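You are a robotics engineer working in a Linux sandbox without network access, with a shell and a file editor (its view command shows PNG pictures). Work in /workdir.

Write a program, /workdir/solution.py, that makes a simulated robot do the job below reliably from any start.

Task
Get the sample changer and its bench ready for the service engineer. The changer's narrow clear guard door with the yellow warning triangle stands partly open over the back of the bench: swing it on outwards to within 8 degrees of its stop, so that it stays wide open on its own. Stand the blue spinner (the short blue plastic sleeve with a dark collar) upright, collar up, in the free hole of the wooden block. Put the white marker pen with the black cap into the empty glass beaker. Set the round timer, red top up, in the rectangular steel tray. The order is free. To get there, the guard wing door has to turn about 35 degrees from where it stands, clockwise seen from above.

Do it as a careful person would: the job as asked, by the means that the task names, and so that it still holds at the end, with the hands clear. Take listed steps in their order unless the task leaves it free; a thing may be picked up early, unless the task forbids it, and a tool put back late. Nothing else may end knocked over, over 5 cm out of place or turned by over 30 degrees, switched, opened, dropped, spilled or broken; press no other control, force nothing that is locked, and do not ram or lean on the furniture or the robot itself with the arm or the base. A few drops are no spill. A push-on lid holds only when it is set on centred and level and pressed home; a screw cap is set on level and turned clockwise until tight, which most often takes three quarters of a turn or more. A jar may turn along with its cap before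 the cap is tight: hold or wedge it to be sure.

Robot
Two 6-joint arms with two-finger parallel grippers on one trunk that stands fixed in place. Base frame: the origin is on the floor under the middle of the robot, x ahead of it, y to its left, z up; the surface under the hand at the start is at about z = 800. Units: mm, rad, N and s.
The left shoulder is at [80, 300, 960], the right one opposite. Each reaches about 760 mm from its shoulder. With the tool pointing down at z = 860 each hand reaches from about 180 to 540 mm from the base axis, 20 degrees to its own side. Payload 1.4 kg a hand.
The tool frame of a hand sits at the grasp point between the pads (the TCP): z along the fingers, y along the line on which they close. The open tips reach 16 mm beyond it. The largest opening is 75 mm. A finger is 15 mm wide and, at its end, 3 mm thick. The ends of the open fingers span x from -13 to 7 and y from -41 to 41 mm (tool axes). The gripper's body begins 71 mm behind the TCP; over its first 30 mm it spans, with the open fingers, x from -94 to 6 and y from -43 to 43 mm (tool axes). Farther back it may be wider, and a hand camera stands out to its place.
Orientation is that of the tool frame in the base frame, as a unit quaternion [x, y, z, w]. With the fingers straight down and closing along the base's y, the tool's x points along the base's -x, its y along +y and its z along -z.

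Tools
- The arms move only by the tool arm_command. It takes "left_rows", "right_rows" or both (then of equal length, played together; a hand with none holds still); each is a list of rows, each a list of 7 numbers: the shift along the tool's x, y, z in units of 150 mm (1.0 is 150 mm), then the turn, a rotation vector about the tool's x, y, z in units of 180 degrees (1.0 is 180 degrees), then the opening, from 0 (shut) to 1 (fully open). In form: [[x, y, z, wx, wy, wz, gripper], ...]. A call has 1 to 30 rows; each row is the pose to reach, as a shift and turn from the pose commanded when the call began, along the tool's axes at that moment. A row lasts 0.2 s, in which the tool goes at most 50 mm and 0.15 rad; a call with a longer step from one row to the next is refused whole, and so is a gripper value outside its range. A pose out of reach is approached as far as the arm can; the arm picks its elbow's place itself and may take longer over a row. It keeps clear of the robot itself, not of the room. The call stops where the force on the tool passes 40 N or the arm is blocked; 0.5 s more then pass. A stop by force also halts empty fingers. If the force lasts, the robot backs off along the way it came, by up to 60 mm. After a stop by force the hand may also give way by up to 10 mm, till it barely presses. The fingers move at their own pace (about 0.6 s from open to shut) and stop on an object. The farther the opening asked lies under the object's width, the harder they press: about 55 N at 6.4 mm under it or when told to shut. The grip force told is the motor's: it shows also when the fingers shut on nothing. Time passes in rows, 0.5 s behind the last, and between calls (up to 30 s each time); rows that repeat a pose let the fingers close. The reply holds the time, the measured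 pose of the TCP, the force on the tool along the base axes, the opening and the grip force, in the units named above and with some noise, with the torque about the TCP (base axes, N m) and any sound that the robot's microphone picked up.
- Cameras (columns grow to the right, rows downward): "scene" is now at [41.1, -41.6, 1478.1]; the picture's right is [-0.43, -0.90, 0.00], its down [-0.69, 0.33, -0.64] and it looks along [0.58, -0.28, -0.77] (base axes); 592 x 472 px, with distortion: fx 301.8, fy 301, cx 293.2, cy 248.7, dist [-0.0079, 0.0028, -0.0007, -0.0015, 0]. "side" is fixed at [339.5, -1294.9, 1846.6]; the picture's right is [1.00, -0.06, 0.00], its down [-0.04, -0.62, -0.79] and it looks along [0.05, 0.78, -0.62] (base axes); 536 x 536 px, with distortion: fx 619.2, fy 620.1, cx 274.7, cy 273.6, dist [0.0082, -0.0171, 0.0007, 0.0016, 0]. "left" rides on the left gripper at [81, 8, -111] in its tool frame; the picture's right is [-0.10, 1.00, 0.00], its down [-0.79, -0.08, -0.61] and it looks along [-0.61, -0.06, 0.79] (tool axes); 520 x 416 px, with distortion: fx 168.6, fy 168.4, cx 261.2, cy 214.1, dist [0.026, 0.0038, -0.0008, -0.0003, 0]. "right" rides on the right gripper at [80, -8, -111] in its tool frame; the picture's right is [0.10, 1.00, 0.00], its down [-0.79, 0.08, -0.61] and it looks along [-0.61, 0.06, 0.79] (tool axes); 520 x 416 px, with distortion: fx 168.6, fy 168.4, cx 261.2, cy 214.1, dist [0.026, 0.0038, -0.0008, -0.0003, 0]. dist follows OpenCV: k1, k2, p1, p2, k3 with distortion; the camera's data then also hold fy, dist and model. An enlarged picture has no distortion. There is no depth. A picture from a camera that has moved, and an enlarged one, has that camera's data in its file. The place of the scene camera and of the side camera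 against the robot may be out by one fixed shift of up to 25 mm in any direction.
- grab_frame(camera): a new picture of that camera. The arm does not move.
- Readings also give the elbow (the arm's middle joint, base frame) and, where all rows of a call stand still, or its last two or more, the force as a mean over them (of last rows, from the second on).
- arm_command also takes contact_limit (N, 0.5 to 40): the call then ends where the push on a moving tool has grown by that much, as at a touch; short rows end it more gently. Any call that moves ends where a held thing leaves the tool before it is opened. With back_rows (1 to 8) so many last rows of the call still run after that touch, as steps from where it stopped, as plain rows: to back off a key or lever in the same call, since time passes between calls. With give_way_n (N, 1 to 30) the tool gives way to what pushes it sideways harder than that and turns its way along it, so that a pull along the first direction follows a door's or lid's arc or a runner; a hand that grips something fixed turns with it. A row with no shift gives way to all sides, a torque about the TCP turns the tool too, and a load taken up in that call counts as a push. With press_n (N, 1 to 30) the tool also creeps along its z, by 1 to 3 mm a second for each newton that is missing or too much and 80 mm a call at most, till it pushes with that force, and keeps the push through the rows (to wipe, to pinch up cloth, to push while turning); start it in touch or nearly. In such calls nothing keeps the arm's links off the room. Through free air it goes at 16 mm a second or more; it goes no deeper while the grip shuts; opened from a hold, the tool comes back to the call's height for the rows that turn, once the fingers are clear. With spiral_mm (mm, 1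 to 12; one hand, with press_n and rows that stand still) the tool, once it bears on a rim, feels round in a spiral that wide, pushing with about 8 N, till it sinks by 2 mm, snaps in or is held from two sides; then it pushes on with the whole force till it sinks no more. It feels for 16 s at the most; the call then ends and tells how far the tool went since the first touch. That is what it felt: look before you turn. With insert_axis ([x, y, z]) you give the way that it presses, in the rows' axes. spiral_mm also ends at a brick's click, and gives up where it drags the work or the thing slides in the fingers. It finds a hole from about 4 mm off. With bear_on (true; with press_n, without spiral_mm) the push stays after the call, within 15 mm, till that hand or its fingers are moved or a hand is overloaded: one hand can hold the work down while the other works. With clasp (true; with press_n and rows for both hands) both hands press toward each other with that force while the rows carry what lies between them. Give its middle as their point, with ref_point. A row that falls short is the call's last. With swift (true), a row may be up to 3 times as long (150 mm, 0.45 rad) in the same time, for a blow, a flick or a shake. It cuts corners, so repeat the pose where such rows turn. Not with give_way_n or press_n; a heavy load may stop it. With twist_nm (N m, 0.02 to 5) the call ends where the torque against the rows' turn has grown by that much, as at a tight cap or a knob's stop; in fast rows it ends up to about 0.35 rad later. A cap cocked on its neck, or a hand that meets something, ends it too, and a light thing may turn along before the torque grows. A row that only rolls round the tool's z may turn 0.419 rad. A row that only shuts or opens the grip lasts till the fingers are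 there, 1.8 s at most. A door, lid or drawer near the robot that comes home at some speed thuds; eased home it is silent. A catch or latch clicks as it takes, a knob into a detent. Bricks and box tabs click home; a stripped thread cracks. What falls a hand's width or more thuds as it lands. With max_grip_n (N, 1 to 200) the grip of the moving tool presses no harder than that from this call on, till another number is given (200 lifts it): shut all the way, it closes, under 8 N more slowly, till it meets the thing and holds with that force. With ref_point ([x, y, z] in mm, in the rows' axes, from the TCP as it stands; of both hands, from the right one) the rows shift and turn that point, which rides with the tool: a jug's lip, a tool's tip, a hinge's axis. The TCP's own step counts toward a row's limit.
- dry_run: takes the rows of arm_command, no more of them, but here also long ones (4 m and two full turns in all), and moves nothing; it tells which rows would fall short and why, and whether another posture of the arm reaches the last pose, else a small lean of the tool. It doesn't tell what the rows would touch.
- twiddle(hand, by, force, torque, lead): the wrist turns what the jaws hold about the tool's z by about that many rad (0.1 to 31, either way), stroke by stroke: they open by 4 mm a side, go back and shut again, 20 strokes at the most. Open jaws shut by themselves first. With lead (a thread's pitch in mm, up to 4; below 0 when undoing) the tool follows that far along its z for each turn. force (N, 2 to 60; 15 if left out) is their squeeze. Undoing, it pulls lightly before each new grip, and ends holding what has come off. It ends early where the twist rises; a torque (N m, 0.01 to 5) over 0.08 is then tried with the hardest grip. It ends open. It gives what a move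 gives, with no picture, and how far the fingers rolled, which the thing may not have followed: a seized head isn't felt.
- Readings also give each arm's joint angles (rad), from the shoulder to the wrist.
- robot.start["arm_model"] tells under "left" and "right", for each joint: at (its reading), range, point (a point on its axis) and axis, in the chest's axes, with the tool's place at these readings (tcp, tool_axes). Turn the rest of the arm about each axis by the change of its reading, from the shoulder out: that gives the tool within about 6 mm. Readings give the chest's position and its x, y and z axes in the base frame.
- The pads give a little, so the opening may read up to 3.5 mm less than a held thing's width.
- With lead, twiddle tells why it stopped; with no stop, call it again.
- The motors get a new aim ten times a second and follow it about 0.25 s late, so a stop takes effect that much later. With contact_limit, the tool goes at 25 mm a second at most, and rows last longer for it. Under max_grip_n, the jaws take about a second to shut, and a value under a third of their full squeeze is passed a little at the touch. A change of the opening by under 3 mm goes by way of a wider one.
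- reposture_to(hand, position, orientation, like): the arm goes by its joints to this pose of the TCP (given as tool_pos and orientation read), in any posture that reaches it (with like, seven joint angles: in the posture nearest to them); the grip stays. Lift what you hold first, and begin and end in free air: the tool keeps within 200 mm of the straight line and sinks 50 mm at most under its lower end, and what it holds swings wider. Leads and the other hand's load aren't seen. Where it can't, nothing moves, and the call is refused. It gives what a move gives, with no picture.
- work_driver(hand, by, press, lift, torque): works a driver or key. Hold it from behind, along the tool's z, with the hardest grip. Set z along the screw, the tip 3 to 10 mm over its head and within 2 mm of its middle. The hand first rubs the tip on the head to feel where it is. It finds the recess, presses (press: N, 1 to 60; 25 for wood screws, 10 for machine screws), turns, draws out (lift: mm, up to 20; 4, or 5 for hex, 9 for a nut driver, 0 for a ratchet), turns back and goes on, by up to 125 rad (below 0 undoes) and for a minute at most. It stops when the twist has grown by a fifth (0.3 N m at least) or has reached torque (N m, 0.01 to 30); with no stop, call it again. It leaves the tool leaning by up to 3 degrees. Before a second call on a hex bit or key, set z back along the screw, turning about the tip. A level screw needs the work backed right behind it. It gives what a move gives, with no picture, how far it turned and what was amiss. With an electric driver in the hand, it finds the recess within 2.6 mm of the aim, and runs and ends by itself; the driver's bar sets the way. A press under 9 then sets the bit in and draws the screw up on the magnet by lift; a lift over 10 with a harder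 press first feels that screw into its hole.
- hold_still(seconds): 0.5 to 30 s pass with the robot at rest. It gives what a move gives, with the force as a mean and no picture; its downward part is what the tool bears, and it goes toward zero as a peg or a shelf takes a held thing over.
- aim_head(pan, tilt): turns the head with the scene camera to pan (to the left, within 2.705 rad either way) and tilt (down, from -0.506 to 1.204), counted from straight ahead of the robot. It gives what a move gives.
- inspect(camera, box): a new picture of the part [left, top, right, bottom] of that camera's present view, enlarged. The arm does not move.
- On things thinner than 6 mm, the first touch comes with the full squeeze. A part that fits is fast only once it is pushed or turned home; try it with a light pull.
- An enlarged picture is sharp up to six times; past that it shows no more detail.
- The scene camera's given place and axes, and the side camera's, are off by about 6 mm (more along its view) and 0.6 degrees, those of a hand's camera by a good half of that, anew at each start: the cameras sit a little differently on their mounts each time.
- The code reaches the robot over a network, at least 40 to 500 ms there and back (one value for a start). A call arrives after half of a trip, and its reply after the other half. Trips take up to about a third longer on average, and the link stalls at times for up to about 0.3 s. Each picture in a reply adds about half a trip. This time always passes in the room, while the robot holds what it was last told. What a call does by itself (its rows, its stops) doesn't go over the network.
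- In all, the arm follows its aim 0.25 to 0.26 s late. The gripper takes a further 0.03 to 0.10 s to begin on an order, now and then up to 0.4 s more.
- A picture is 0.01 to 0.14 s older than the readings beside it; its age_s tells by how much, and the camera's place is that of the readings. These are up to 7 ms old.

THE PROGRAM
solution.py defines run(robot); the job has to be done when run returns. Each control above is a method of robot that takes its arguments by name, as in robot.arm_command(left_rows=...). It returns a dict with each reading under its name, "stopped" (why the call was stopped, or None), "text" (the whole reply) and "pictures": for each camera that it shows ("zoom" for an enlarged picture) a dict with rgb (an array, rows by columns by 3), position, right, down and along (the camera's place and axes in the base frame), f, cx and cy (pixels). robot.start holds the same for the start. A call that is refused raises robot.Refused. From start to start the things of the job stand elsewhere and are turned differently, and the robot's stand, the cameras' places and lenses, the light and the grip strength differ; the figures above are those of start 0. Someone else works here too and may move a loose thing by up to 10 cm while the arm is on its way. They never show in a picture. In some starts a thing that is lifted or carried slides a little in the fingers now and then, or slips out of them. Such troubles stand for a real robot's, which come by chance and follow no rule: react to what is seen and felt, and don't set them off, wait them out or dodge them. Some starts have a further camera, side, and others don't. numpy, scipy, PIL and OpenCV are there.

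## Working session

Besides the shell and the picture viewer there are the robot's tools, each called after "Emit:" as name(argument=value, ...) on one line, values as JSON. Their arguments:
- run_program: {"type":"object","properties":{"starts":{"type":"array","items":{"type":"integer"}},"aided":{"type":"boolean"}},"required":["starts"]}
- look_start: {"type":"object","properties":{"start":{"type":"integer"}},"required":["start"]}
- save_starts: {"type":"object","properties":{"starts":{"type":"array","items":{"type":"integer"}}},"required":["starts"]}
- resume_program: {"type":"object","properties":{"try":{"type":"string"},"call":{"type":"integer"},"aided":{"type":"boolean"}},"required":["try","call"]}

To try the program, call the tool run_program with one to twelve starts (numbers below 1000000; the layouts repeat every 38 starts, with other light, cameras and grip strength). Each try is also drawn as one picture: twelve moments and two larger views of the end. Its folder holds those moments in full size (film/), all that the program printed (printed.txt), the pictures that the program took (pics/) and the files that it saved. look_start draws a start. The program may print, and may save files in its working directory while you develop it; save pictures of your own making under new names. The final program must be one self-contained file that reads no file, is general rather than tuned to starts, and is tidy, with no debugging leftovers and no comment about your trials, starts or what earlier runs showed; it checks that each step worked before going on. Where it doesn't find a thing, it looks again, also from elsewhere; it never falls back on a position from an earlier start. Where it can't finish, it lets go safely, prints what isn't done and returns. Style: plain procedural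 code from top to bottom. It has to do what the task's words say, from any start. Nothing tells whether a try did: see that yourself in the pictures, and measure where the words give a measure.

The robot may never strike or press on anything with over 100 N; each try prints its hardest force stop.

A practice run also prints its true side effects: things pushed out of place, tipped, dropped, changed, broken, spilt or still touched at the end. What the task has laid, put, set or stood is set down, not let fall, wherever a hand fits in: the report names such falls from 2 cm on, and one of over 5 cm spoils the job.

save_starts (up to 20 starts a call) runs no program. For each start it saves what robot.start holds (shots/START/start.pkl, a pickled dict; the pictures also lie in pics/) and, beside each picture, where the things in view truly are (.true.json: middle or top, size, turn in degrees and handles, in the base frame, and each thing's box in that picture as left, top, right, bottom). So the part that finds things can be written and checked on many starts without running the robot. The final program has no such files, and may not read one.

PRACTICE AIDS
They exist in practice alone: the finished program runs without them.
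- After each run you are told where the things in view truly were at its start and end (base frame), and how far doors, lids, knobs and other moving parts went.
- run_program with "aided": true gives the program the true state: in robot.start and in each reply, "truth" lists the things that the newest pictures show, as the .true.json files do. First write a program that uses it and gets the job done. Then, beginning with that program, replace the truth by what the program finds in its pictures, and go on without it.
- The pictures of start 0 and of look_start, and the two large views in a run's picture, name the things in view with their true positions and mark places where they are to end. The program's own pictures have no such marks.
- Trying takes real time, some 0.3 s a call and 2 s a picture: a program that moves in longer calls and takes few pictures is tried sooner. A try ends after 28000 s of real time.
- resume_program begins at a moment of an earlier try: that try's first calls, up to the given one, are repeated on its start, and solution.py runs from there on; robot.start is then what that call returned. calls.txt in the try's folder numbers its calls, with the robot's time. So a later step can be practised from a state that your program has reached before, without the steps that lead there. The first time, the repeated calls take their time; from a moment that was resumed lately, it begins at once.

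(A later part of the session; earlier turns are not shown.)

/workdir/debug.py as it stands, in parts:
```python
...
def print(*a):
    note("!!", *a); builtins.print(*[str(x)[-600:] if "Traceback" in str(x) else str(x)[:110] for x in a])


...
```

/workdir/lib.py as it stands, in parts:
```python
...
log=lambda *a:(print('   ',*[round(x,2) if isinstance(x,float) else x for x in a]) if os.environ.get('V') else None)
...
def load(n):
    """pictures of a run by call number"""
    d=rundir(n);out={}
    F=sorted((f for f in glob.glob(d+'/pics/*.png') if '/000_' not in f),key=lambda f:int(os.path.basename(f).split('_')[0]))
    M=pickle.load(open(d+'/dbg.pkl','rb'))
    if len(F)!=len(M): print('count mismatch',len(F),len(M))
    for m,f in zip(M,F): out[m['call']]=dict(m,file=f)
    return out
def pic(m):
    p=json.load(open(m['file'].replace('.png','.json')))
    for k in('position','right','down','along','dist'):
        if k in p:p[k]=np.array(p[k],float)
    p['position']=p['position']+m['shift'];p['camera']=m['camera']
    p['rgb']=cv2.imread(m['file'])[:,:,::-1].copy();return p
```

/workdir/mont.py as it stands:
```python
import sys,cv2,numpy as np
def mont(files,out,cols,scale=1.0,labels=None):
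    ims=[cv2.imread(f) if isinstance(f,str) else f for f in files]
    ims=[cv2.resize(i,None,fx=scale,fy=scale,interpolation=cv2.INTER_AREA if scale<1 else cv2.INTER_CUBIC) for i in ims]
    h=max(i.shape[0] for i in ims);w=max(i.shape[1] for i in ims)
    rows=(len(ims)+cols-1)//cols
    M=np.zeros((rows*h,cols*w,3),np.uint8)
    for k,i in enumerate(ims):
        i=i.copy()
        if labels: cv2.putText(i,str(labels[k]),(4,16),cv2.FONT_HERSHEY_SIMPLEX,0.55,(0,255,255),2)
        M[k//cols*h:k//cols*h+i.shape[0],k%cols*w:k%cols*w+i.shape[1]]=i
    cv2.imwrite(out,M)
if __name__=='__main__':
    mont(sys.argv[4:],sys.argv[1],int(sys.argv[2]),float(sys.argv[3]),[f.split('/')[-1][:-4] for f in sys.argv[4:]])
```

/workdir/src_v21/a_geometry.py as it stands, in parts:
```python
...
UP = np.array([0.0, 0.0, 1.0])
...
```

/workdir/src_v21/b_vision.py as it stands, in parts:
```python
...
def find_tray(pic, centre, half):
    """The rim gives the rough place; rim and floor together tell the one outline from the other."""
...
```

Emit:
run_program(starts=[4,31,6,10,19,23,27,34], aided=true)

```text
start 4: the program ran to its end; ended at 340 s after 221 calls; force stops 0; side effects: none; picture: runs/022_start4/film.png
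truly, at the start (base frame, mm): guard wing door middle [761.0, 92.0, 1194.0], turned to 65.0 degrees (shut 0.0, open 100.0); spare spinner middle [313.0, 151.0, 811.0], turned -90.0 degrees; free spinner block hole top [520.0, 60.0, 806.0], turned -90.0 degrees; marker pen middle [270.0, 270.0, 809.0], turned -90.0 degrees; lab beaker middle [360.0, 240.0, 847.0], turned 45.0 degrees; kitchen timer middle [374.0, 32.0, 817.0], turned -16.0 degrees; parts tray middle [352.0, -257.0, 812.0], turned 74.0 degrees; vial cap middle [535.0, -278.0, 861.0], turned -90.0 degrees; sample vial middle [535.0, -278.0, 834.0], turned -90.0 degrees; vial cap middle [535.0, -232.0, 861.0], turned -90.0 degrees; sample vial middle [535.0, -232.0, 834.0], turned -90.0 degrees; vial cap middle [535.0, -186.0, 861.0], turned -90.0 degrees; vial rack middle [560.0, -255.0, 812.0], turned -90.0 degrees; sample vial middle [535.0, -186.0, 834.0], turned -90.0 degrees; vial cap middle [585.0, -278.0, 861.0], turned -90.0 degrees; sample vial middle [585.0, -278.0, 834.0], turned -90.0 degrees
truly, at the end (base frame, mm): guard wing door middle [712.0, 138.0, 1194.0], turned to 97.5 degrees (shut 0.0, open 100.0); spare spinner middle [523.0, 63.0, 843.0], turned 148.0 degrees; free spinner block hole top [524.0, 63.0, 806.0], turned -89.0 degrees; marker pen middle [376.0, 236.0, 870.0], turned 13.0 degrees; lab beaker middle [360.0, 240.0, 847.0], turned 45.0 degrees; kitchen timer middle [344.0, -256.0, 821.0], turned -46.0 degrees; parts tray middle [352.0, -257.0, 812.0], turned 74.0 degrees
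truly, parts that move: guard wing door turns from 0 (shut) to 100 (open) degrees: 65 at the start, 65 to 97.5 on the way, 97.5 at the end; dial turns from 0 (shut) to 355 (open) degrees: 0 at the start, 0 to 0 on the way, 0 at the end; top bench drawer slides from 0 (shut) to 380 (open) mm: 0 at the start, 0 to 0 on the way, 0 at the end; rubber mixer cup slides from 0 (shut) to 4 (open) mm: -0 at the start, -0 to -0 on the way, -0 at the end; mixer switch turns from -12 (shut) to 12 (open) degrees: -12 at the start, -12 to -12 on the way, -12 at the end; lock key slides from 0 (shut) to 3 (open) mm: -0 at the start, -0 to -0 on the way, -0 at the end; console power switch turns from -12 (shut) to 12 (open) degrees: 12 at the start, 12 to 12 on the way, 12 at the end; tune key slides from 0 (shut) to 3 (open) mm: -0 at the start, -0 to -0 on the way, -0 at the end
All done.

start 31: the program ran to its end; ended at 271 s after 197 calls; force stops 0; side effects: none; picture: runs/022_start31/film.png
truly, at the start (base frame, mm): guard wing door middle [761.0, -8.0, 1194.0], turned to 65.0 degrees (shut 0.0, open 100.0); spare spinner middle [313.0, 51.0, 811.0], turned -90.0 degrees; free spinner block hole top [520.0, -40.0, 806.0], turned -90.0 degrees; marker pen middle [270.0, 170.0, 809.0], turned -90.0 degrees; lab beaker middle [358.0, 143.0, 847.0], turned 8.0 degrees; kitchen timer middle [226.0, -182.0, 817.0], turned -166.0 degrees; parts tray middle [349.0, -407.0, 812.0], turned -102.0 degrees; filled yellow-capped tube middle [505.0, 330.0, 895.0], turned -90.0 degrees; empty blue-capped tube middle [505.0, 266.0, 895.0], turned -90.0 degrees; tube rack middle [505.0, 330.0, 835.0], turned -90.0 degrees; filled green-capped tube middle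 [505.0, 362.0, 895.0], turned -90.0 degrees; vial cap middle [535.0, -286.0, 861.0], turned -90.0 degrees; vial cap middle [535.0, -332.0, 861.0], turned -90.0 degrees; filled blue-capped tube middle [505.0, 394.0, 895.0], turned -90.0 degrees; sample vial middle [535.0, -286.0, 834.0], turned -90.0 degrees; sample vial middle [535.0, -332.0, 834.0], turned -90.0 degrees
truly, at the end (base frame, mm): guard wing door middle [709.0, 43.0, 1194.0], turned to 100.0 degrees (shut 0.0, open 100.0); spare spinner middle [524.0, -38.0, 843.0], turned 143.0 degrees; free spinner block hole top [525.0, -38.0, 806.0], turned -89.0 degrees; marker pen middle [375.0, 145.0, 871.0], turned 18.0 degrees; lab beaker middle [359.0, 143.0, 847.0], turned 8.0 degrees; kitchen timer middle [338.0, -409.0, 821.0], turned -166.0 degrees; parts tray middle [349.0, -407.0, 812.0], turned -102.0 degrees; dial middle [338.0, -409.0, 852.0], turned to 0.0 degrees (shut 0.0, open 355.0)
truly, parts that move: guard wing door turns from 0 (shut) to 100 (open) degrees: 65 at the start, 65 to 100 on the way, 100 at the end; dial turns from 0 (shut) to 355 (open) degrees: 0 at the start, 0 to 0 on the way, 0 at the end; top bench drawer slides from 0 (shut) to 380 (open) mm: 0 at the start, 0 to 0 on the way, 0 at the end; mixer switch turns from -12 (shut) to 12 (open) degrees: -12 at the start, -12 to -12 on the way, -12 at the end; rubber mixer cup slides from 0 (shut) to 4 (open) mm: -0 at the start, -0 to -0 on the way, -0 at the end
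All done.

start 6: the program ran to its end; ended at 929 s after 689 calls; force stops 0; side effects: none; picture: runs/022_start6/film.png
truly, at the start (base frame, mm): guard wing door middle [761.0, -108.0, 1194.0], turned to 65.0 degrees (shut 0.0, open 100.0); spare spinner middle [313.0, -49.0, 811.0], turned -90.0 degrees; free spinner block hole top [520.0, -140.0, 806.0], turned -90.0 degrees; marker pen middle [270.0, 70.0, 809.0], turned -90.0 degrees; lab beaker middle [431.0, 14.0, 847.0], turned -168.0 degrees; kitchen timer middle [257.0, -138.0, 817.0], turned -54.0 degrees; parts tray middle [354.0, -366.0, 812.0], turned 96.0 degrees; filled green-capped tube middle [505.0, 262.0, 895.0], turned -90.0 degrees; filled yellow-capped tube middle [505.0, 230.0, 895.0], turned -90.0 degrees; tube rack middle [505.0, 230.0, 835.0], turned -90.0 degrees; depth gauge middle [530.0, -260.0, 865.0], turned -90.0 degrees; tube cap middle [505.0, 294.0, 982.0], turned -90.0 degrees; empty white-capped tube middle [505.0, 198.0, 895.0], turned -90.0 degrees; tube cap middle [505.0, 262.0, 982.0], turned -90.0 degrees; tube cap middle [505.0, 230.0, 982.0], turned -90.0 degrees; vial cap middle [535.0, -386.0, 861.0], turned -90.0 degrees
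truly, at the end (base frame, mm): guard wing door middle [709.0, -57.0, 1194.0], turned to 100.0 degrees (shut 0.0, open 100.0); spare spinner middle [532.0, -137.0, 843.0], turned 128.0 degrees; free spinner block hole top [532.0, -138.0, 806.0], turned -87.0 degrees; marker pen middle [440.0, 18.0, 867.0], turned 62.0 degrees; lab beaker middle [431.0, 15.0, 847.0], turned -168.0 degrees; kitchen timer middle [351.0, -372.0, 821.0], turned -26.0 degrees; parts tray middle [354.0, -366.0, 812.0], turned 96.0 degrees; dial middle [351.0, -372.0, 852.0], turned to 0.0 degrees (shut 0.0, open 355.0)
truly, parts that move: guard wing door turns from 0 (shut) to 100 (open) degrees: 65 at the start, 65 to 100 on the way, 100 at the end; dial turns from 0 (shut) to 355 (open) degrees: 0 at the start, 0 to 0.4 on the way, 0 at the end; top bench drawer slides from 0 (shut) to 380 (open) mm: 0 at the start, 0 to 0 on the way, 0 at the end; mixer switch turns from -12 (shut) to 12 (open) degrees: -12 at the start, -12 to -12 on the way, -12 at the end; rubber mixer cup slides from 0 (shut) to 4 (open) mm: -0 at the start, -0 to -0 on the way, -0 at the end
timer: the grip missed
timer: the tray is not where it was seen
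timer: the tray is not where it was seen
timer: the tray is not where it was seen
timer: the tray is not where it was seen
timer: the tray is not where it was seen
timer: the tray is not where it was seen
timer: it slid in the fingers
timer: the tray is not where it was seen
pen: the beaker is not where it was seen
All done.

start 10: the program ran to its end; ended at 367 s after 296 calls; force stops 0; side effects: none; picture: runs/022_start10/film.png
truly, at the start (base frame, mm): guard wing door middle [761.0, -108.0, 1194.0], turned to 65.0 degrees (shut 0.0, open 100.0); spare spinner middle [313.0, -49.0, 811.0], turned -90.0 degrees; free spinner block hole top [520.0, -140.0, 806.0], turned -90.0 degrees; marker pen middle [270.0, 70.0, 809.0], turned -90.0 degrees; lab beaker middle [365.0, 135.0, 847.0], turned 44.0 degrees; kitchen timer middle [335.0, -133.0, 817.0], turned 156.0 degrees; parts tray middle [324.0, -501.0, 812.0], turned 108.0 degrees; filled blue-capped tube middle [505.0, 294.0, 895.0], turned -90.0 degrees; filled green-capped tube middle [505.0, 262.0, 895.0], turned -90.0 degrees; filled yellow-capped tube middle [505.0, 230.0, 895.0], turned -90.0 degrees; tube rack middle [505.0, 230.0, 835.0], turned -90.0 degrees; depth gauge middle [530.0, -260.0, 865.0], turned -90.0 degrees; tube cap middle [505.0, 294.0, 982.0], turned -90.0 degrees; empty white-capped tube middle [505.0, 198.0, 895.0], turned -90.0 degrees; tube cap middle [505.0, 262.0, 982.0], turned -90.0 degrees; vial cap middle [535.0, -386.0, 861.0], turned -90.0 degrees
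truly, at the end (base frame, mm): guard wing door middle [709.0, -57.0, 1194.0], turned to 100.0 degrees (shut 0.0, open 100.0); spare spinner middle [524.0, -139.0, 843.0], turned 142.0 degrees; free spinner block hole top [525.0, -139.0, 806.0], turned -89.0 degrees; marker pen middle [373.0, 151.0, 870.0], turned 65.0 degrees; lab beaker middle [367.0, 139.0, 847.0], turned 44.0 degrees; kitchen timer middle [324.0, -503.0, 821.0], turned 65.0 degrees; parts tray middle [324.0, -501.0, 812.0], turned 108.0 degrees; dial middle [324.0, -503.0, 852.0], turned to 0.0 degrees (shut 0.0, open 355.0)
truly, parts that move: guard wing door turns from 0 (shut) to 100 (open) degrees: 65 at the start, 65 to 100 on the way, 100 at the end; dial turns from 0 (shut) to 355 (open) degrees: 0 at the start, 0 to 0 on the way, 0 at the end; top bench drawer slides from 0 (shut) to 380 (open) mm: 0 at the start, 0 to 0 on the way, 0 at the end; mixer switch turns from -12 (shut) to 12 (open) degrees: -12 at the start, -12 to -12 on the way, -12 at the end; rubber mixer cup slides from 0 (shut) to 4 (open) mm: -0 at the start, -0 to -0 on the way, -0 at the end
pen: it is not where it was seen
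All done.

start 19: the program ran to its end; ended at 376 s after 222 calls; force stops 0; side effects: none; picture: runs/022_start19/film.png
truly, at the start (base frame, mm): guard wing door middle [761.0, -8.0, 1194.0], turned to 65.0 degrees (shut 0.0, open 100.0); spare spinner middle [313.0, 51.0, 811.0], turned -90.0 degrees; free spinner block hole top [520.0, -40.0, 806.0], turned -90.0 degrees; marker pen middle [270.0, 170.0, 809.0], turned -90.0 degrees; lab beaker middle [431.0, 141.0, 847.0], turned 169.0 degrees; kitchen timer middle [215.0, -214.0, 817.0], turned -55.0 degrees; parts tray middle [377.0, -316.0, 812.0], turned 7.0 degrees; empty white-capped tube middle [505.0, 298.0, 895.0], turned -90.0 degrees; empty blue-capped tube middle [505.0, 266.0, 895.0], turned -90.0 degrees; tube rack middle [505.0, 330.0, 835.0], turned -90.0 degrees; filled green-capped tube middle [505.0, 362.0, 895.0], turned -90.0 degrees; vial cap middle [535.0, -286.0, 861.0], turned -90.0 degrees; filled blue-capped tube middle [505.0, 394.0, 895.0], turned -90.0 degrees; vial cap middle [535.0, -332.0, 861.0], turned -90.0 degrees; sample vial middle [535.0, -286.0, 834.0], turned -90.0 degrees; sample vial middle [535.0, -332.0, 834.0], turned -90.0 degrees
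truly, at the end (base frame, mm): guard wing door middle [709.0, 43.0, 1194.0], turned to 100.0 degrees (shut 0.0, open 100.0); spare spinner middle [527.0, -36.0, 843.0], turned 138.0 degrees; free spinner block hole top [527.0, -37.0, 806.0], turned -88.0 degrees; marker pen middle [446.0, 143.0, 870.0], turned 19.0 degrees; lab beaker middle [434.0, 140.0, 847.0], turned 169.0 degrees; kitchen timer middle [387.0, -318.0, 821.0], turned 162.0 degrees; parts tray middle [377.0, -316.0, 812.0], turned 6.0 degrees
truly, parts that move: guard wing door turns from 0 (shut) to 100 (open) degrees: 65 at the start, 65 to 100 on the way, 100 at the end; dial turns from 0 (shut) to 355 (open) degrees: 0 at the start, 0 to 0 on the way, 0 at the end; top bench drawer slides from 0 (shut) to 380 (open) mm: 0 at the start, 0 to 0 on the way, 0 at the end; mixer switch turns from -12 (shut) to 12 (open) degrees: -12 at the start, -12 to -12 on the way, -12 at the end; rubber mixer cup slides from 0 (shut) to 4 (open) mm: -0 at the start, -0 to -0 on the way, -0 at the end
timer: it is not where it was seen
All done.

start 23: the program ran to its end; ended at 394 s after 320 calls; force stops 0; side effects: none; picture: runs/022_start23/film.png
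truly, at the start (base frame, mm): guard wing door middle [811.0, -108.0, 1194.0], turned to 65.0 degrees (shut 0.0, open 100.0); spare spinner middle [363.0, -49.0, 811.0], turned -90.0 degrees; free spinner block hole top [570.0, -140.0, 806.0], turned -90.0 degrees; marker pen middle [320.0, 70.0, 809.0], turned -90.0 degrees; lab beaker middle [451.0, 103.0, 847.0], turned 174.0 degrees; kitchen timer middle [406.0, -275.0, 817.0], turned -81.0 degrees; parts tray middle [358.0, -471.0, 812.0], turned -68.0 degrees; dial middle [406.0, -275.0, 848.0], turned to 0.0 degrees (shut 0.0, open 355.0); filled blue-capped tube middle [555.0, 294.0, 895.0], turned -90.0 degrees; filled red-capped tube middle [555.0, 326.0, 895.0], turned -90.0 degrees; filled green-capped tube middle [555.0, 262.0, 895.0], turned -90.0 degrees; filled yellow-capped tube middle [555.0, 230.0, 895.0], turned -90.0 degrees; tube rack middle [555.0, 230.0, 835.0], turned -90.0 degrees; empty white-capped tube middle [555.0, 198.0, 895.0], turned -90.0 degrees; depth gauge middle [580.0, -260.0, 865.0], turned -90.0 degrees; tube cap middle [555.0, 230.0, 982.0], turned -90.0 degrees
truly, at the end (base frame, mm): guard wing door middle [759.0, -57.0, 1194.0], turned to 100.0 degrees (shut 0.0, open 100.0); spare spinner middle [575.0, -139.0, 843.0], turned 142.0 degrees; free spinner block hole top [576.0, -139.0, 806.0], turned -88.0 degrees; marker pen middle [459.0, 129.0, 870.0], turned 41.0 degrees; lab beaker middle [454.0, 121.0, 847.0], turned 172.0 degrees; kitchen timer middle [361.0, -474.0, 821.0], turned -107.0 degrees; parts tray middle [358.0, -471.0, 812.0], turned -68.0 degrees; dial middle [361.0, -474.0, 852.0], turned to 0.2 degrees (shut 0.0, open 355.0)
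truly, parts that move: guard wing door turns from 0 (shut) to 100 (open) degrees: 65 at the start, 65 to 100 on the way, 100 at the end; dial turns from 0 (shut) to 355 (open) degrees: 0 at the start, 0 to 0.2 on the way, 0.2 at the end; top bench drawer slides from 0 (shut) to 380 (open) mm: 0 at the start, 0 to 0 on the way, 0 at the end; mixer switch turns from -12 (shut) to 12 (open) degrees: -12 at the start, -12 to -12 on the way, -12 at the end; rubber mixer cup slides from 0 (shut) to 4 (open) mm: -0 at the start, -0 to -0 on the way, -0 at the end
timer: it slipped from the fingers
pen: it is not where it was seen
pen: the hand met something
All done.

start 27: the program ran to its end; ended at 344 s after 261 calls; force stops 0; side effects: none; picture: runs/022_start27/film.png
truly, at the start (base frame, mm): guard wing door middle [761.0, 92.0, 1194.0], turned to 65.0 degrees (shut 0.0, open 100.0); spare spinner middle [313.0, 151.0, 811.0], turned -90.0 degrees; free spinner block hole top [520.0, 60.0, 806.0], turned -90.0 degrees; marker pen middle [270.0, 270.0, 809.0], turned -90.0 degrees; lab beaker middle [416.0, 184.0, 847.0], turned 175.0 degrees; kitchen timer middle [385.0, 11.0, 817.0], turned -144.0 degrees; parts tray middle [375.0, -223.0, 812.0], turned -22.0 degrees; empty blue-capped tube middle [505.0, 366.0, 895.0], turned -90.0 degrees; vial cap middle [535.0, -278.0, 861.0], turned -90.0 degrees; bare spinner middle [520.0, 240.0, 843.0], turned -90.0 degrees; empty white-capped tube middle [505.0, 398.0, 895.0], turned -90.0 degrees; sample vial middle [535.0, -278.0, 834.0], turned -90.0 degrees; vial cap middle [535.0, -232.0, 861.0], turned -90.0 degrees; tube cap middle [505.0, 366.0, 982.0], turned -90.0 degrees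; sample vial middle [535.0, -232.0, 834.0], turned -90.0 degrees; filled yellow-capped tube middle [505.0, 430.0, 895.0], turned -90.0 degrees
truly, at the end (base frame, mm): guard wing door middle [711.0, 139.0, 1194.0], turned to 98.1 degrees (shut 0.0, open 100.0); spare spinner middle [524.0, 63.0, 843.0], turned 141.0 degrees; free spinner block hole top [524.0, 63.0, 806.0], turned -89.0 degrees; marker pen middle [430.0, 187.0, 870.0], turned 22.0 degrees; lab beaker middle [417.0, 184.0, 847.0], turned 175.0 degrees; kitchen timer middle [381.0, -229.0, 821.0], turned -149.0 degrees; parts tray middle [375.0, -223.0, 812.0], turned -22.0 degrees
truly, parts that move: guard wing door turns from 0 (shut) to 100 (open) degrees: 65 at the start, 65 to 98.1 on the way, 98.1 at the end; dial turns from 0 (shut) to 355 (open) degrees: 0 at the start, 0 to 0.1 on the way, 0.1 at the end; mixer switch turns from -12 (shut) to 12 (open) degrees: -12 at the start, -12 to -12 on the way, -12 at the end; rubber mixer cup slides from 0 (shut) to 4 (open) mm: -0 at the start, -0 to -0 on the way, -0 at the end; lock key slides from 0 (shut) to 3 (open) mm: -0 at the start, -0 to -0 on the way, -0 at the end; top bench drawer slides from 0 (shut) to 380 (open) mm: 0 at the start, 0 to 0 on the way, 0 at the end; console power switch turns from -12 (shut) to 12 (open) degrees: 12 at the start, 12 to 12 on the way, 12 at the end; tune key slides from 0 (shut) to 3 (open) mm: -0 at the start, -0 to -0 on the way, -0 at the end
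timer: it is not where it was seen
pen: it slipped from the fingers
All done.

start 34: the program ran to its end; ended at 385 s after 296 calls; force stops 0; side effects: none; picture: runs/022_start34/film.png
truly, at the start (base frame, mm): guard wing door middle [761.0, -108.0, 1194.0], turned to 65.0 degrees (shut 0.0, open 100.0); spare spinner middle [313.0, -49.0, 811.0], turned -90.0 degrees; free spinner block hole top [520.0, -140.0, 806.0], turned -90.0 degrees; marker pen middle [270.0, 70.0, 809.0], turned -90.0 degrees; lab beaker middle [416.0, -36.0, 847.0], turned -173.0 degrees; kitchen timer middle [372.0, -210.0, 817.0], turned 57.0 degrees; parts tray middle [373.0, -452.0, 812.0], turned -92.0 degrees; dial middle [372.0, -210.0, 848.0], turned to 0.0 degrees (shut 0.0, open 355.0); filled blue-capped tube middle [505.0, 294.0, 895.0], turned -90.0 degrees; filled red-capped tube middle [505.0, 326.0, 895.0], turned -90.0 degrees; filled green-capped tube middle [505.0, 262.0, 895.0], turned -90.0 degrees; filled yellow-capped tube middle [505.0, 230.0, 895.0], turned -90.0 degrees; tube rack middle [505.0, 230.0, 835.0], turned -90.0 degrees; depth gauge middle [530.0, -260.0, 865.0], turned -90.0 degrees; tube cap middle [505.0, 294.0, 982.0], turned -90.0 degrees; tube cap middle [505.0, 262.0, 982.0], turned -90.0 degrees
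truly, at the end (base frame, mm): guard wing door middle [709.0, -57.0, 1194.0], turned to 100.0 degrees (shut 0.0, open 100.0); spare spinner middle [526.0, -138.0, 843.0], turned 143.0 degrees; free spinner block hole top [526.0, -139.0, 806.0], turned -88.0 degrees; marker pen middle [434.0, -37.0, 871.0], turned 0.0 degrees; lab beaker middle [420.0, -39.0, 847.0], turned -173.0 degrees; kitchen timer middle [381.0, -455.0, 821.0], turned 117.0 degrees; parts tray middle [373.0, -452.0, 812.0], turned -91.0 degrees; dial middle [381.0, -455.0, 852.0], turned to 0.0 degrees (shut 0.0, open 355.0)
truly, parts that move: guard wing door turns from 0 (shut) to 100 (open) degrees: 65 at the start, 65 to 100 on the way, 100 at the end; dial turns from 0 (shut) to 355 (open) degrees: 0 at the start, 0 to 0 on the way, 0 at the end; top bench drawer slides from 0 (shut) to 380 (open) mm: 0 at the start, 0 to 0 on the way, 0 at the end; mixer switch turns from -12 (shut) to 12 (open) degrees: -12 at the start, -12 to -12 on the way, -12 at the end; rubber mixer cup slides from 0 (shut) to 4 (open) mm: -0 at the start, -0 to -0 on the way, -0 at the end
pen: the grip missed
pen: the grip missed
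All done.
```

```bash
cd /workdir && sed -n 1,95p runs/022_start6/log.txt | grep -v "seen \(spinner\|pen\|beaker\|block\)" | cut -c1-200
```

```text
[0 0] mount left [-1.  -1.8  0.5] 0.62
[0 0] mount right [ 4.6 -1.8  2. ] 0.59
    #2 mv l n5 to [397.7 298.9 989.9] err [-0.2 -1.1 -3. ] rot 0.7 F [-0.7  0.9 -2. ] open 75.0  
    #3 mv l n6 to [ 319.5  298.9 1084.1] err [ 1.9 -0.8  2.9] rot 0.4 F [1.6 1.4 4.5] open 75.0  
    #4 mv l n19 to [  26.6  557.4 1084.1] err [-3.9  1.4 -1.1] rot 0.3 F [ 0.8 -0.6 -2.6] open 75.0  
    #6 mv r n5 to [ 398.6 -301.3  988.8] err [-2.   0.4 -3.6] rot 0.7 F [-1.8 -0.5 -2.7] open 75.0  
    #7 mv r n6 to [ 319.5 -301.6 1084.1] err [-0.3 -1.1  2.1] rot 0.2 F [2.7 2.7 4.2] open 75.0  
    #8 mv r n19 to [  26.6 -557.4 1084.1] err [ 0.   1.3 -2.3] rot 0.9 F [ 0.6 -3.1  3.2] open 75.0  
[11 18] row {p [519.9 -47.7 800. ] x [  0.1 -57.3   0. ] z [ 0.   0.  57.3] s 0.82}
[19 18] seen timer {p [ 256.9 -134.9  800. ] x [57.3  0.2  0. ] z [-0.   0.  57.3] s 1.00} err [-0.1  3.1]
[19 18] seen tray {p [ 351.9 -363.7  800. ] x [-7.1 56.9  0. ] z [ 0.   0.  57.3] s 0.86} err [-2.1  2.3]
[20 18] seen tray {p [ 351.9 -363.7  800. ] x [-7.1 56.9  0. ] z [ 0.   0.  57.3] s 0.88} err [-2.1  2.3]
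[21 18] seen timer {p [ 257.  -134.8  800. ] x [57.3 -0.   0. ] z [-0.   0.  57.3] s 1.00} err [0.  3.2]
[27 18] plan (1.03 timer right (4.71 -0.30 0.00) None)
    #28 mv r n4 to [  26.4 -556.1 1081.7] err [-0.2  0.3 -0.1] rot 0.2 F [ 0.9 -2.   1.6] open 75.0 {'max_grip_n': 200} 
[28 29] way room 28 lift 0 0
    #30 mv r n25 to [ 326.2 -311.4  962.9] err [ 2.1 -4.1  2.4] rot 1.1 F [-0.5 -0.7  1.2] open 75.0  
    #31 mv r n11 to [ 257.  -134.8  912. ] err [-0.2 -0.3  1.7] rot 0.4 F [-1.   0.1  0.2] open 75.0  
[32 38] far timer {p [ 261.2 -119.2  809.3] x [57.1 -2.4  3.5] z [-3.6 -1.7 57.2] s 1.00} shift [ 0.8 13.9  0. ]
    #33 mv r n2 to [ 257.9 -120.8  901.2] err [-2.8  1.6  1.2] rot 1.0 F [ 0.1 -0.6  2.5] open 75.0  
    #34 mv r n1 to [ 257.9 -120.8  901.2] err [ 0.3  0.9 -0.3] rot 0.4 F [-0.2 -1.7  1.4] open 75.0  
[35 40] near timer {p [ 261.1 -119.3  808.8] x [57.1 -1.7  4.2] z [-4.2 -2.  57.1] s 1.00} [-0.7 -0.4 -0.6]
    #36 mv r n1 to [ 257.2 -121.2  892.6] err [-0.6  0.2  0.3] rot 0.3 F [-1.3 -0.7  2.3] open 75.0  
[37 41] near timer {p [ 260.1 -119.2  808.4] x [57.1 -0.7  4.3] z [-4.3 -2.2 57.1] s 1.00} [-1.1 -0.  -0.3]
    #38 mv r n7 to [ 256.1 -121.2  830.3] err [0.5 1.3 0. ] rot 0.1 F [-0.7  0.1  2.4] open 75.0  
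[38 44] grasp timer [ 256.6 -119.9  830.3] truth (230.00 -54.00 817.00)
    #39 mv r n4 to [ 256.6 -119.9  830.3] err [-0.7 -1.3 -1. ] rot 0.2 F [1.  0.5 1.6] open 0.0  
!! timer: the grip missed
    #40 mv r n4 to [ 255.9 -121.2  829.3] err [-0.2 -0.4 -1.1] rot 0.1 F [0.3 1.4 1.6] open 75.0 {'max_grip_n': 200} 
    #41 mv r n3 to [ 255.7 -121.6  873.2] err [-1.1 -1.2 -7.6] rot 0.7 F [ 0.2  0.5 -2.5] open 75.0  
[41 49] way room 27 lift 50 0
    #43 mv r n2 to [ 254.6 -122.8  915.6] err [-0.2  0.1  0.6] rot 0.1 F [ 0.7 -0.7 -4.1] open 75.0  
    #44 mv r n25 to [ 214.7 -520.7 1032.7] err [ 1.8  0.2 -1.8] rot 0.9 F [ 0.2  0.8 -2.9] open 75.0  
    #45 mv r n11 to [  26.6 -557.4 1084.1] err [-0.1 -0.1  1.8] rot 0.3 F [ 1.7  0.5 -3.5] open 75.0  
[46 59] seen tray {p [ 352.7 -349.7  800. ] x [-7.1 56.9  0. ] z [ 0.   0.  57.3] s 0.86} err [-1.3 16.3]
[47 59] seen timer {p [231.4 -36.7 800. ] x [57.3  0.6  0. ] z [-0.   0.  57.3] s 1.00} err [ 1.4 17.3]
[53 59] plan (0.98 timer right (3.40 0.00 0.00) None)
    #54 mv r n4 to [  26.5 -557.5 1085.9] err [-0.2  0.   0.3] rot 0.3 F [ 0.6  0.4 -1.5] open 75.0 {'max_grip_n': 200} 
[54 64] way room 28 lift 0 0
    #56 mv r n25 to [ 313.6 -117.5  938.2] err [ 2.9 -2.2  5.2] rot 0.9 F [-3.1 -2.2 -0.1] open 75.0  
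    #57 mv r n4 to [231.4 -36.7 912. ] err [-2.8 -3.2 -0.3] rot 0.5 F [-3.2 -3.8  0.5] open 75.0  
[58 72] far timer {p [222.1 -31.2 805.6] x [57.3 -0.7  0.7] z [-0.7 -2.  57.3] s 1.00} shift [-9.9  3.7  0. ]
    #59 mv r n2 to [221.4 -33.  897.6] err [2.2 2.9 0.4] rot 0.2 F [2.2 0.2 1.8] open 75.0  
    #60 mv r n1 to [221.4 -33.  897.6] err [ 0.7 -0.  -2.1] rot 0.4 F [3.7 4.8 1.2] open 75.0  
[61 74] near timer {p [220.7 -29.5 806. ] x [57.3 -0.7  0.5] z [-0.6 -3.4 57.2] s 1.00} [-1.3  0.4  0.3]
    #62 mv r n1 to [220.2 -32.6 889.9] err [ 0.8 -0.5  0.2] rot 0.3 F [2.  4.3 1.8] open 75.0  
[63 76] near timer {p [220.4 -29.8 805.8] x [57.3 -0.7  0.6] z [-0.6 -3.5 57.2] s 1.00} [-0.3 -0.4 -0.2]
    #64 mv r n7 to [219.9 -33.  827.7] err [ 0.2  2.6 -0.1] rot 0.7 F [2.9 2.7 0.2] open 75.0  
    #65 mv r n1 to [219.9 -33.  827.7] err [-2.5 -1.7 -1.2] rot 0.4 F [-2.8 -5.2  0.5] open 75.0  
    #66 mv r n1 to [219.9 -33.  827.7] err [-0.4 -0.7 -1.1] rot 0.2 F [-1.7 -0.8  0.1] open 75.0  
[66 80] grasp timer [219.5 -33.7 826.6] truth (230.00 -54.00 817.00)
    #67 mv r n4 to [219.5 -33.7 826.6] err [0.2 0.1 0.7] rot 0.2 F [-1.5 -0.6  0.9] open 61.6  
    #68 mv r n3 to [219.7 -33.6 867.3] err [-1.3 -1.9 -9.6] rot 0.7 F [ 0.5  0.4 -6.1] open 61.6  
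    #69 mv r n1 to [219.7 -33.6 867.3] err [ 0.8 -0.2 -0.3] rot 0.0 F [ 0.6 -0.1 -4.7] open 61.6  
[70 84] in hand timer [ -0.4   0.  -32.1] 1.64 -> [  2.4  -1.5 -30.3] [ 2. -1.] (0.62 0.62)
[70 84] placing 0.86 7.50 0 50.37
[71 84] way room 27 lift 50 0
    #73 mv r n2 to [220.5 -33.8 917. ] err [ 0.4  0.8 -0.4] rot 0.2 F [-0.4  0.1 -3.9] open 61.6  
    #74 mv r n13 to [ 344.  -344.9  884.7] err [-0.9  1.1  4.5] rot 1.1 F [ 0.5  0.6 -1.1] open 61.6  
[75 90] in hand timer [  2.4  -1.5 -30.3] 1.98 -> [  1.7  -1.7 -29.5] [ 1.4 -1.9] (0.82 0.82)
[75 90] confirm tray ([  8. -28.   0.] [ 0.   0.  57.3] 0.45)
[75 90] placing 0.95 15.00 0 50.37
[76 90] way room 28 lift 0 0
    #78 mv r n2 to [ 351.6 -373.1  885.4] err [-3.9  1.3 -1. ] rot 0.7 F [-2.9  1.8 -1.8] open 61.6  
[79 92] in hand timer [  1.7  -1.7 -29.5] 1.42 -> [  1.5  -2.1 -29.5] [ 1.4 -2.4] (0.87 0.87)
[79 92] confirm tray None
!! timer: the tray is not where it was seen
[79 92] way room 27 lift 0 50
    #81 mv r n13 to [219.7 -33.6 917.3] err [ 6.6 -1.7 -8. ] rot 1.0 F [ 2.9  2.3 -2.1] open 60.8  
    #82 mv r n2 to [219.7 -33.6 867.3] err [1.1 0.9 9.3] rot 1.3 F [1.  2.  0.2] open 60.8  
    #83 mv r n1 to [219.7 -33.6 867.3] err [-0.2 -0.5 -0.6] rot 0.1 F [ 0.7  1.  -0.4] open 60.8  
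    #84 mv r n1 to [219.5 -34.1 786.7] err [ 0.3  0.9 46.7] rot 0.3 F [ 0.9 -0.1  4.8] open 60.8 press 
    #85 mv r n4 to [219.8 -33.2 833.4] err [-0.7  0.2 -1.9] rot 0.3 F [0.3 1.7 3.1] open 74.8 {'max_grip_n': 200} 
    #86 mv r n4 to [219.1 -33.  881.5] err [ -3.1  -4.7 -10.3] rot 1.7 F [-0.4 -1.8 -2.2] open 74.8  
    #87 mv r n1 to [219.1 -33.  881.5] err [ 0.2  0.6 -0.4] rot 0.3 F [ 2.1  1.4 -2. ] open 74.8  
    #88 mv r n3 to [219.3 -32.4 926.1] err [1.7 0.6 0. ] rot 0.0 F [ 0.2 -1.2 -3.3] open 74.8  
[88 110] way room 28 lift 0 0
    #90 mv r n25 to [ 127.1 -562.5 1064.7] err [ 0.3 -0.6  0.6] rot 1.1 F [ 1.  -4.8  2.9] open 74.8  
    #91 mv r n4 to [  26.6 -557.4 1084.1] err [ 0.  -2.6 -0.3] rot 0.3 F [ 1.  -2.8  2.9] open 74.8  
[92 118] seen tray {p [ 342.8 -346.   800. ] x [-7.1 56.9  0. ] z [ 0.   0.  57.3] s 0.85} err [-11.2  20. ]
[93 118] seen timer {p [221.5 -31.6 800. ] x [57.3  0.1  0. ] z [-0.   0.  57.3] s 1.00} err [-8.5 20.4]
```

```bash
cd /workdir && grep -E "confirm|plan|!!" runs/022_start6/log.txt | cut -c1-140; cat t31.py; cat lib.py
```

```text
[27 18] plan (1.03 timer right (4.71 -0.30 0.00) None)
!! timer: the grip missed
[53 59] plan (0.98 timer right (3.40 0.00 0.00) None)
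[75 90] confirm tray ([  8. -28.   0.] [ 0.   0.  57.3] 0.45)
[79 92] confirm tray None
!! timer: the tray is not where it was seen
[99 118] plan (0.83 timer right (2.88 0.00 0.00) None)
[118 145] confirm tray None
!! timer: the tray is not where it was seen
[138 170] plan (0.78 timer right (3.40 0.00 0.00) None)
[157 198] confirm tray ([  8. -30.   0.] [ 0.   0.  57.3] 0.45)
[161 200] confirm tray None
!! timer: the tray is not where it was seen
[181 226] plan (0.68 timer right (3.67 0.00 0.00) None)
[200 253] confirm tray ([  6. -30.   0.] [ 0.   0.  57.3] 0.47)
[204 256] confirm tray None
!! timer: the tray is not where it was seen
[224 281] plan (0.64 timer right (2.62 0.00 0.00) None)
[243 309] confirm tray ([  8. -32.   0.] [ 0.   0.  57.3] 0.46)
[247 311] confirm tray None
!! timer: the tray is not where it was seen
[267 337] plan (0.65 timer right (3.14 0.00 0.00) None)
[287 365] confirm tray None
!! timer: the tray is not where it was seen
[307 391] plan (0.58 timer right (3.40 0.00 0.00) None)
!! timer: it slid in the fingers
[337 434] plan (0.48 timer right (2.62 0.00 0.00) None)
[356 461] confirm tray ([  6. -30.   0.] [ 0.   0.  57.3] 0.45)
[360 463] confirm tray None
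!! timer: the tray is not where it was seen
[380 489] plan (0.38 timer right (2.88 -0.30 0.00) None)
[399 517] confirm tray ([ 22. -30.   0.] [ 0.   0.  57.3] 0.65)
[403 519] confirm tray ([-14.  -6.   0.] [ 0.   0.  57.3] 0.63)
[420 538] plan (0.31 spinner right (3.14 0.00 0.00) {p [ 388.2 -177.8  808. ] x [ -3.9   3.4 -57.1] z [-42.9  37.6   5.2] s 0.82})
[453 584] plan (1.16 spinner right (0.00 0.52 0.00) None)
[472 617] confirm block ([ 13.5 -16.8  22.6] [-5.2  0.5 57.1] 0.87)
[494 641] confirm block ([ 14.5 -17.1  22.4] [-5.4  0.6 57. ] 0.89)
[518 667] confirm block ([ 16.3 -16.2  22.6] [-5.1  0.5 57.1] 0.89)
[549 700] plan (-0.82 pen left (0.00 0.00 0.00) {p [344.8 202.9 809. ] x [  0.    0.  -57.3] z [-19.6 -53.9  -0. ] s 0.78})
[565 723] plan (-0.82 pen left (0.00 0.00 0.00) {p [228.1  71.8 809. ] x [ -0.    0.  -57.3] z [ 19.6 -53.8  -0. ] s 0.78})
[598 773] plan (-0.37 pen right (0.00 0.52 0.00) None)
[619 803] confirm beaker None
!! pen: the beaker is not where it was seen
[638 833] plan (-0.84 pen right (0.00 0.52 0.00) None)
[657 863] confirm beaker ([18.5 -9.3 20.7] [-3.3 -2.  57.2] 0.49)
!! All done.
from lib import *
n=(int(sys.argv[1]),int(sys.argv[2]));M=load(n);ims=[]
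for k in map(int,sys.argv[3:]):
    m=M[k];P=pic(m);im=P['rgb'][:,:,::-1].copy()
    if m['held'][1]: draw(P,ALL[m['held'][0]],absolute(m['held'][1],*m['pose']),im)
    for nm,t in m['things'].items():
        if nm in ALL: draw(P,ALL[nm],t,im,(0,0,255))
    im=cv2.resize(im,(520,416));cv2.putText(im,str(k),(5,20),0,.7,(255,0,255),2);ims.append(im)
while len(ims)%3 and len(ims)>3: ims.append(np.zeros_like(ims[0]))
cv2.imwrite('v/a.png',np.vstack([np.hstack(ims[i:i+3]) for i in range(0,len(ims),3)]))
import glob,pickle,time,json,sys,os
log=lambda *a:(print('   ',*[round(x,2) if isinstance(x,float) else x for x in a]) if os.environ.get('V') else None)
for f in sorted(glob.glob('/workdir/src/[a-e]_*.py')): exec(''.join(l for l in open(f) if not l.strip().startswith('log_')))
np.set_printoptions(precision=1,suppress=True,linewidth=200)
from mont import mont
def draw(pic,shape,t,im=None,col=(0,255,0)):
    if im is None: im=pic['rgb'][:,:,::-1].copy()
    if t:
        for n,P,*_ in shape:
            P=t['p']+P@t['R'].T;P=P[(P-pic['position'])@pic['along']>15]
            if len(P)>3: cv2.polylines(im,[cv2.convexHull((np.clip(project(pic,P),-3000,3000)*16).astype(np.int32))],True,col,1,cv2.LINE_AA,4)
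    return im
TRAY=[('x',np.array([[a*100,b*65,25.] for a in(-1,1) for b in(-1,1)]))]
ALL=dict({'tipped timer':TIMER},timer=TIMER,spinner=SPINNER,pen=PEN,beaker=BEAKER,tray=TRAY,block=BLOCK+HOLE)
def rundir(n): return glob.glob('/workdir/runs/%03d_*'%n)[0] if isinstance(n,int) else '/workdir/runs/%03d_start%d'%n
def load(n):
    """pictures of a run by call number"""
    d=rundir(n);out={}
    F=sorted((f for f in glob.glob(d+'/pics/*.png') if '/000_' not in f),key=lambda f:int(os.path.basename(f).split('_')[0]))
    M=pickle.load(open(d+'/dbg.pkl','rb'))
    if len(F)!=len(M): print('count mismatch',len(F),len(M))
    for m,f in zip(M,F): out[m['call']]=dict(m,file=f)
    return out
def pic(m):
    p=json.load(open(m['file'].replace('.png','.json')))
    for k in('position','right','down','along','dist'):
        if k in p:p[k]=np.array(p[k],float)
    p['position']=p['position']+m['shift'];p['camera']=m['camera']
    p['rgb']=cv2.imread(m['file'])[:,:,::-1].copy();return p
```

```bash
cd /workdir && python3 t31.py 22 6 75 79 118 399 403 619
```

```text
(no output)
```

View /workdir/v/a.png

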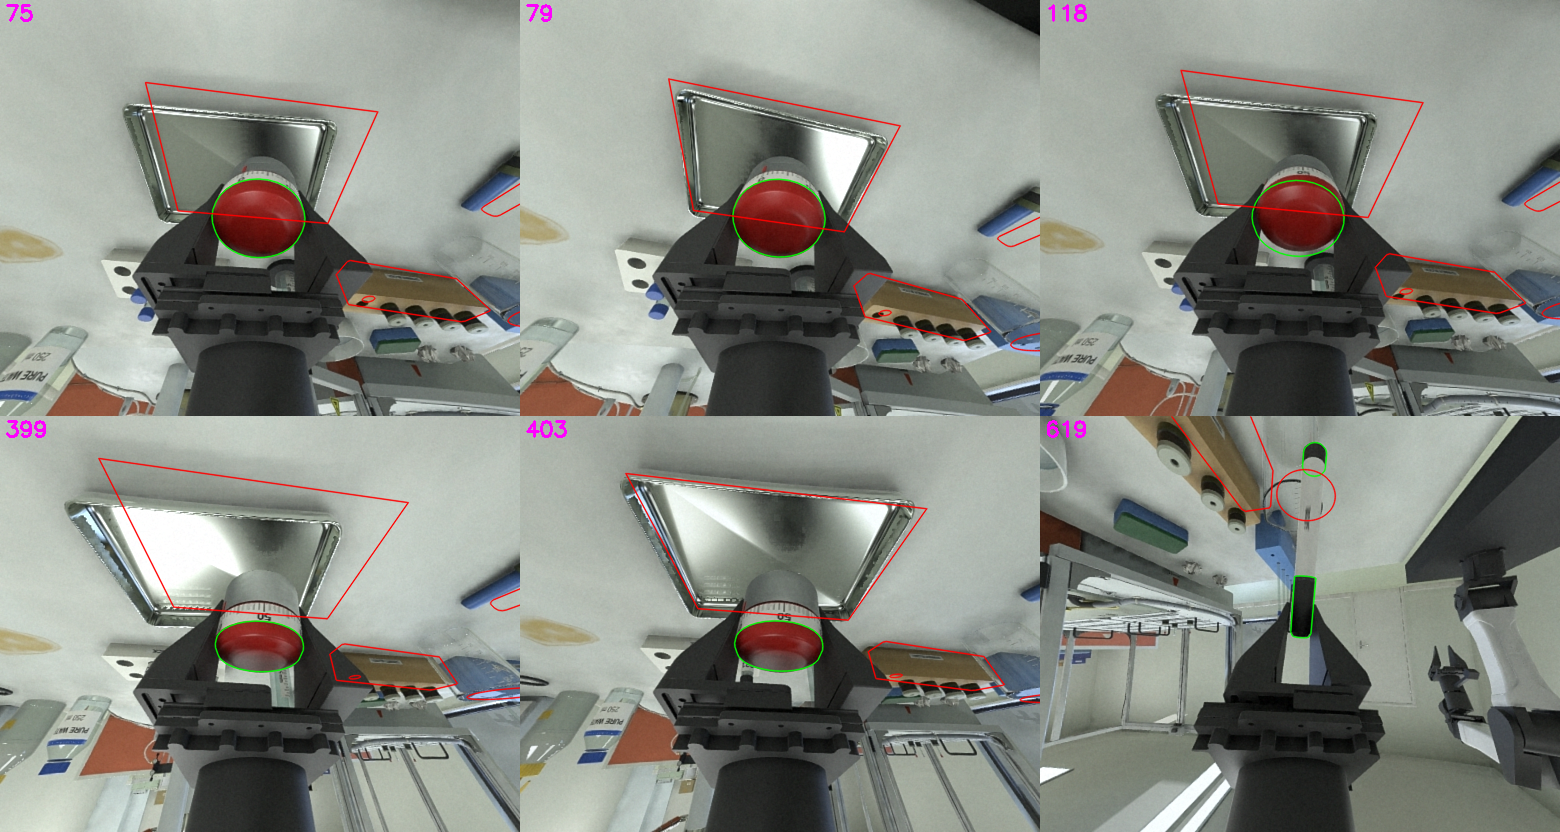

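```bash
cd /workdir && cat > t44.py <<'E'
from lib import *
import re,io,contextlib
def gather(home,first=17):
    out=[]
    for f in sorted(glob.glob('runs/0*/log.txt')):
        r,s=int(f[5:8]),int(f.split('start')[1].split('/')[0])
        if r<first: continue
        with contextlib.redirect_stdout(io.StringIO()): M=load((r,s))
        for l in open(f):
            if m:=re.match(r'\[(\d+) \d+\] confirm '+home+' (.*)',l):
                k=int(m[1])
                if k in M: out.append((r,s,k,M[k],m[2],M))
    return out
if __name__=='__main__':
  for r,s,k,m,txt,_ in gather('tray'):
    P=pic(m);c=m['things']['tray'];res=[]
    for dz in (-24,-12,0,12,24):
        Q=dict(P,position=P['position']-dz*UP)
        t=find_tray(Q,c['p'],120);res.append('%.2f'%t['score'] if t else ' -- ')
    print(r,s,k,txt[:60],*res)
E
time python3 t44.py
```

```text
17 0 111 ([-2. -6.  0.] [ 0.   0.  57.3] 0.55) 0.60 0.48 0.55  --   -- 
17 13 67 ([  0. -12.   0.] [ 0.   0.  57.3] 0.60) 0.56 0.55 0.60 0.53  -- 
17 2 45 ([  2. -18.   0.] [ 0.   0.  57.3] 0.62) 0.66 0.66 0.62 0.47  -- 
17 2 54 ([  2. -18.   0.] [ 0.   0.  57.3] 0.60) 0.67 0.66 0.60 0.51  -- 
17 2 64 ([  2. -18.   0.] [ 0.   0.  57.3] 0.60) 0.65 0.66 0.60 0.48  -- 
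18 0 130 ([-2. -8.  0.] [ 0.   0.  57.3] 0.55) 0.62 0.59 0.55  --   -- 
18 13 47 ([ -8. -12.   0.] [ 0.   0.  57.3] 0.67)  --  0.55 0.67 0.45  -- 
18 2 46 ([  4. -16.   0.] [ 0.   0.  57.3] 0.68) 0.69 0.74 0.68 0.57  -- 
18 31 44 ([-12.   2.   0.] [ 0.   0.  57.3] 0.60) 0.59 0.60 0.60  --   -- 
19 15 47 ([-12.   0.   0.] [ 0.   0.  57.3] 0.70) 0.49 0.70 0.70  --   -- 
19 20 50 ([2. 0. 0.] [ 0.   0.  57.3] 0.61) 0.53 0.56 0.61  --   -- 
19 25 45 ([  4. -12.   0.] [ 0.   0.  57.3] 0.59) 0.65 0.68 0.59 0.52  -- 
19 28 49 ([ 6. -8.  0.] [ 0.   0.  57.3] 0.60) 0.46 0.62 0.60  --   -- 
19 32 48 ([ 0. -4.  0.] [ 0.   0.  57.3] 0.70) 0.58 0.52 0.70  --   -- 
19 34 45 ([ -8. -14.   0.] [ 0.   0.  57.3] 0.57)  --  0.56 0.57  --   -- 
19 4 81 ([-12.  -2.   0.] [ 0.   0.  57.3] 0.70) 0.55 0.60 0.70  --   -- 
19 8 94 ([ -8. -12.   0.] [ 0.   0.  57.3] 0.61) 0.51 0.54 0.61 0.58  -- 
20 1 46 ([-10.   6.   0.] [ 0.   0.  57.3] 0.68) 0.57 0.55 0.68  --   -- 
20 11 63 ([ 22. -14.   0.] [ 0.   0.  57.3] 0.58)  --  0.54 0.58 0.65 0.51
20 16 46 ([  4. -14.   0.] [ 0.   0.  57.3] 0.61) 0.60 0.69 0.61  --   -- 
20 22 46 ([-4.  8.  0.] [ 0.   0.  57.3] 0.65) 0.65 0.70 0.65  --   -- 
20 3 61 ([-2.  6.  0.] [ 0.   0.  57.3] 0.71) 0.51 0.56 0.71 0.49 0.46
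20 37 198 ([-12. -10.   0.] [ 0.   0.  57.3] 0.55) 0.52 0.57 0.55  --   -- 
20 5 45 ([ 4. -8.  0.] [ 0.   0.  57.3] 0.56) 0.58 0.59 0.56  --   -- 
21 16 64 ([-10. -10.   0.] [ 0.   0.  57.3] 0.51) 0.54 0.51 0.51  --   -- 
22 10 69 ([ 2. -8.  0.] [ 0.   0.  57.3] 0.67) 0.61 0.64 0.67  --   -- 
22 19 66 ([ 14. -10.   0.] [ 0.   0.  57.3] 0.58) 0.66 0.58 0.58 0.57 0.61
22 23 79 ([-2. -8.  0.] [ 0.   0.  57.3] 0.73) 0.61 0.62 0.73  --   -- 
22 27 68 ([ 12. -10.   0.] [ 0.   0.  57.3] 0.75) 0.62  --  0.75 0.47  -- 
22 31 45 ([-12.   2.   0.] [ 0.   0.  57.3] 0.60) 0.58 0.60 0.60  --   -- 
22 34 45 ([  6. -12.   0.] [ 0.   0.  57.3] 0.68)  --  0.54 0.68 0.45  -- 
22 4 46 ([-8.  2.  0.] [ 0.   0.  57.3] 0.72) 0.61 0.66 0.72  --   -- 
22 6 75 ([  8. -28.   0.] [ 0.   0.  57.3] 0.45) 0.51  --  0.45  --   -- 
22 6 79 None  --   --   --   --  0.46
22 6 118 None 0.53 0.49  --   --   -- 
22 6 157 ([  8. -30.   0.] [ 0.   0.  57.3] 0.45) 0.53 0.48 0.45  --   -- 
22 6 161 None  --   --   --   --   -- 
22 6 200 ([  6. -30.   0.] [ 0.   0.  57.3] 0.47) 0.49 0.47 0.47  --   -- 
22 6 204 None  --   --   --   --   -- 
22 6 243 ([  8. -32.   0.] [ 0.   0.  57.3] 0.46) 0.49 0.48 0.46  --   -- 
22 6 247 None  --   --   --   --   -- 
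22 6 287 None  --  0.46  --   --   -- 
22 6 356 ([  6. -30.   0.] [ 0.   0.  57.3] 0.45) 0.53 0.47 0.45  --   -- 
22 6 360 None  --  0.50  --   --   -- 
22 6 399 ([ 22. -30.   0.] [ 0.   0.  57.3] 0.65)  --  0.65 0.65 0.58  -- 
22 6 403 ([-14.  -6.   0.] [ 0.   0.  57.3] 0.63)  --  0.67 0.63 0.53  -- 
real	0m24.853s
user	0m24.106s
sys	0m0.752s
```

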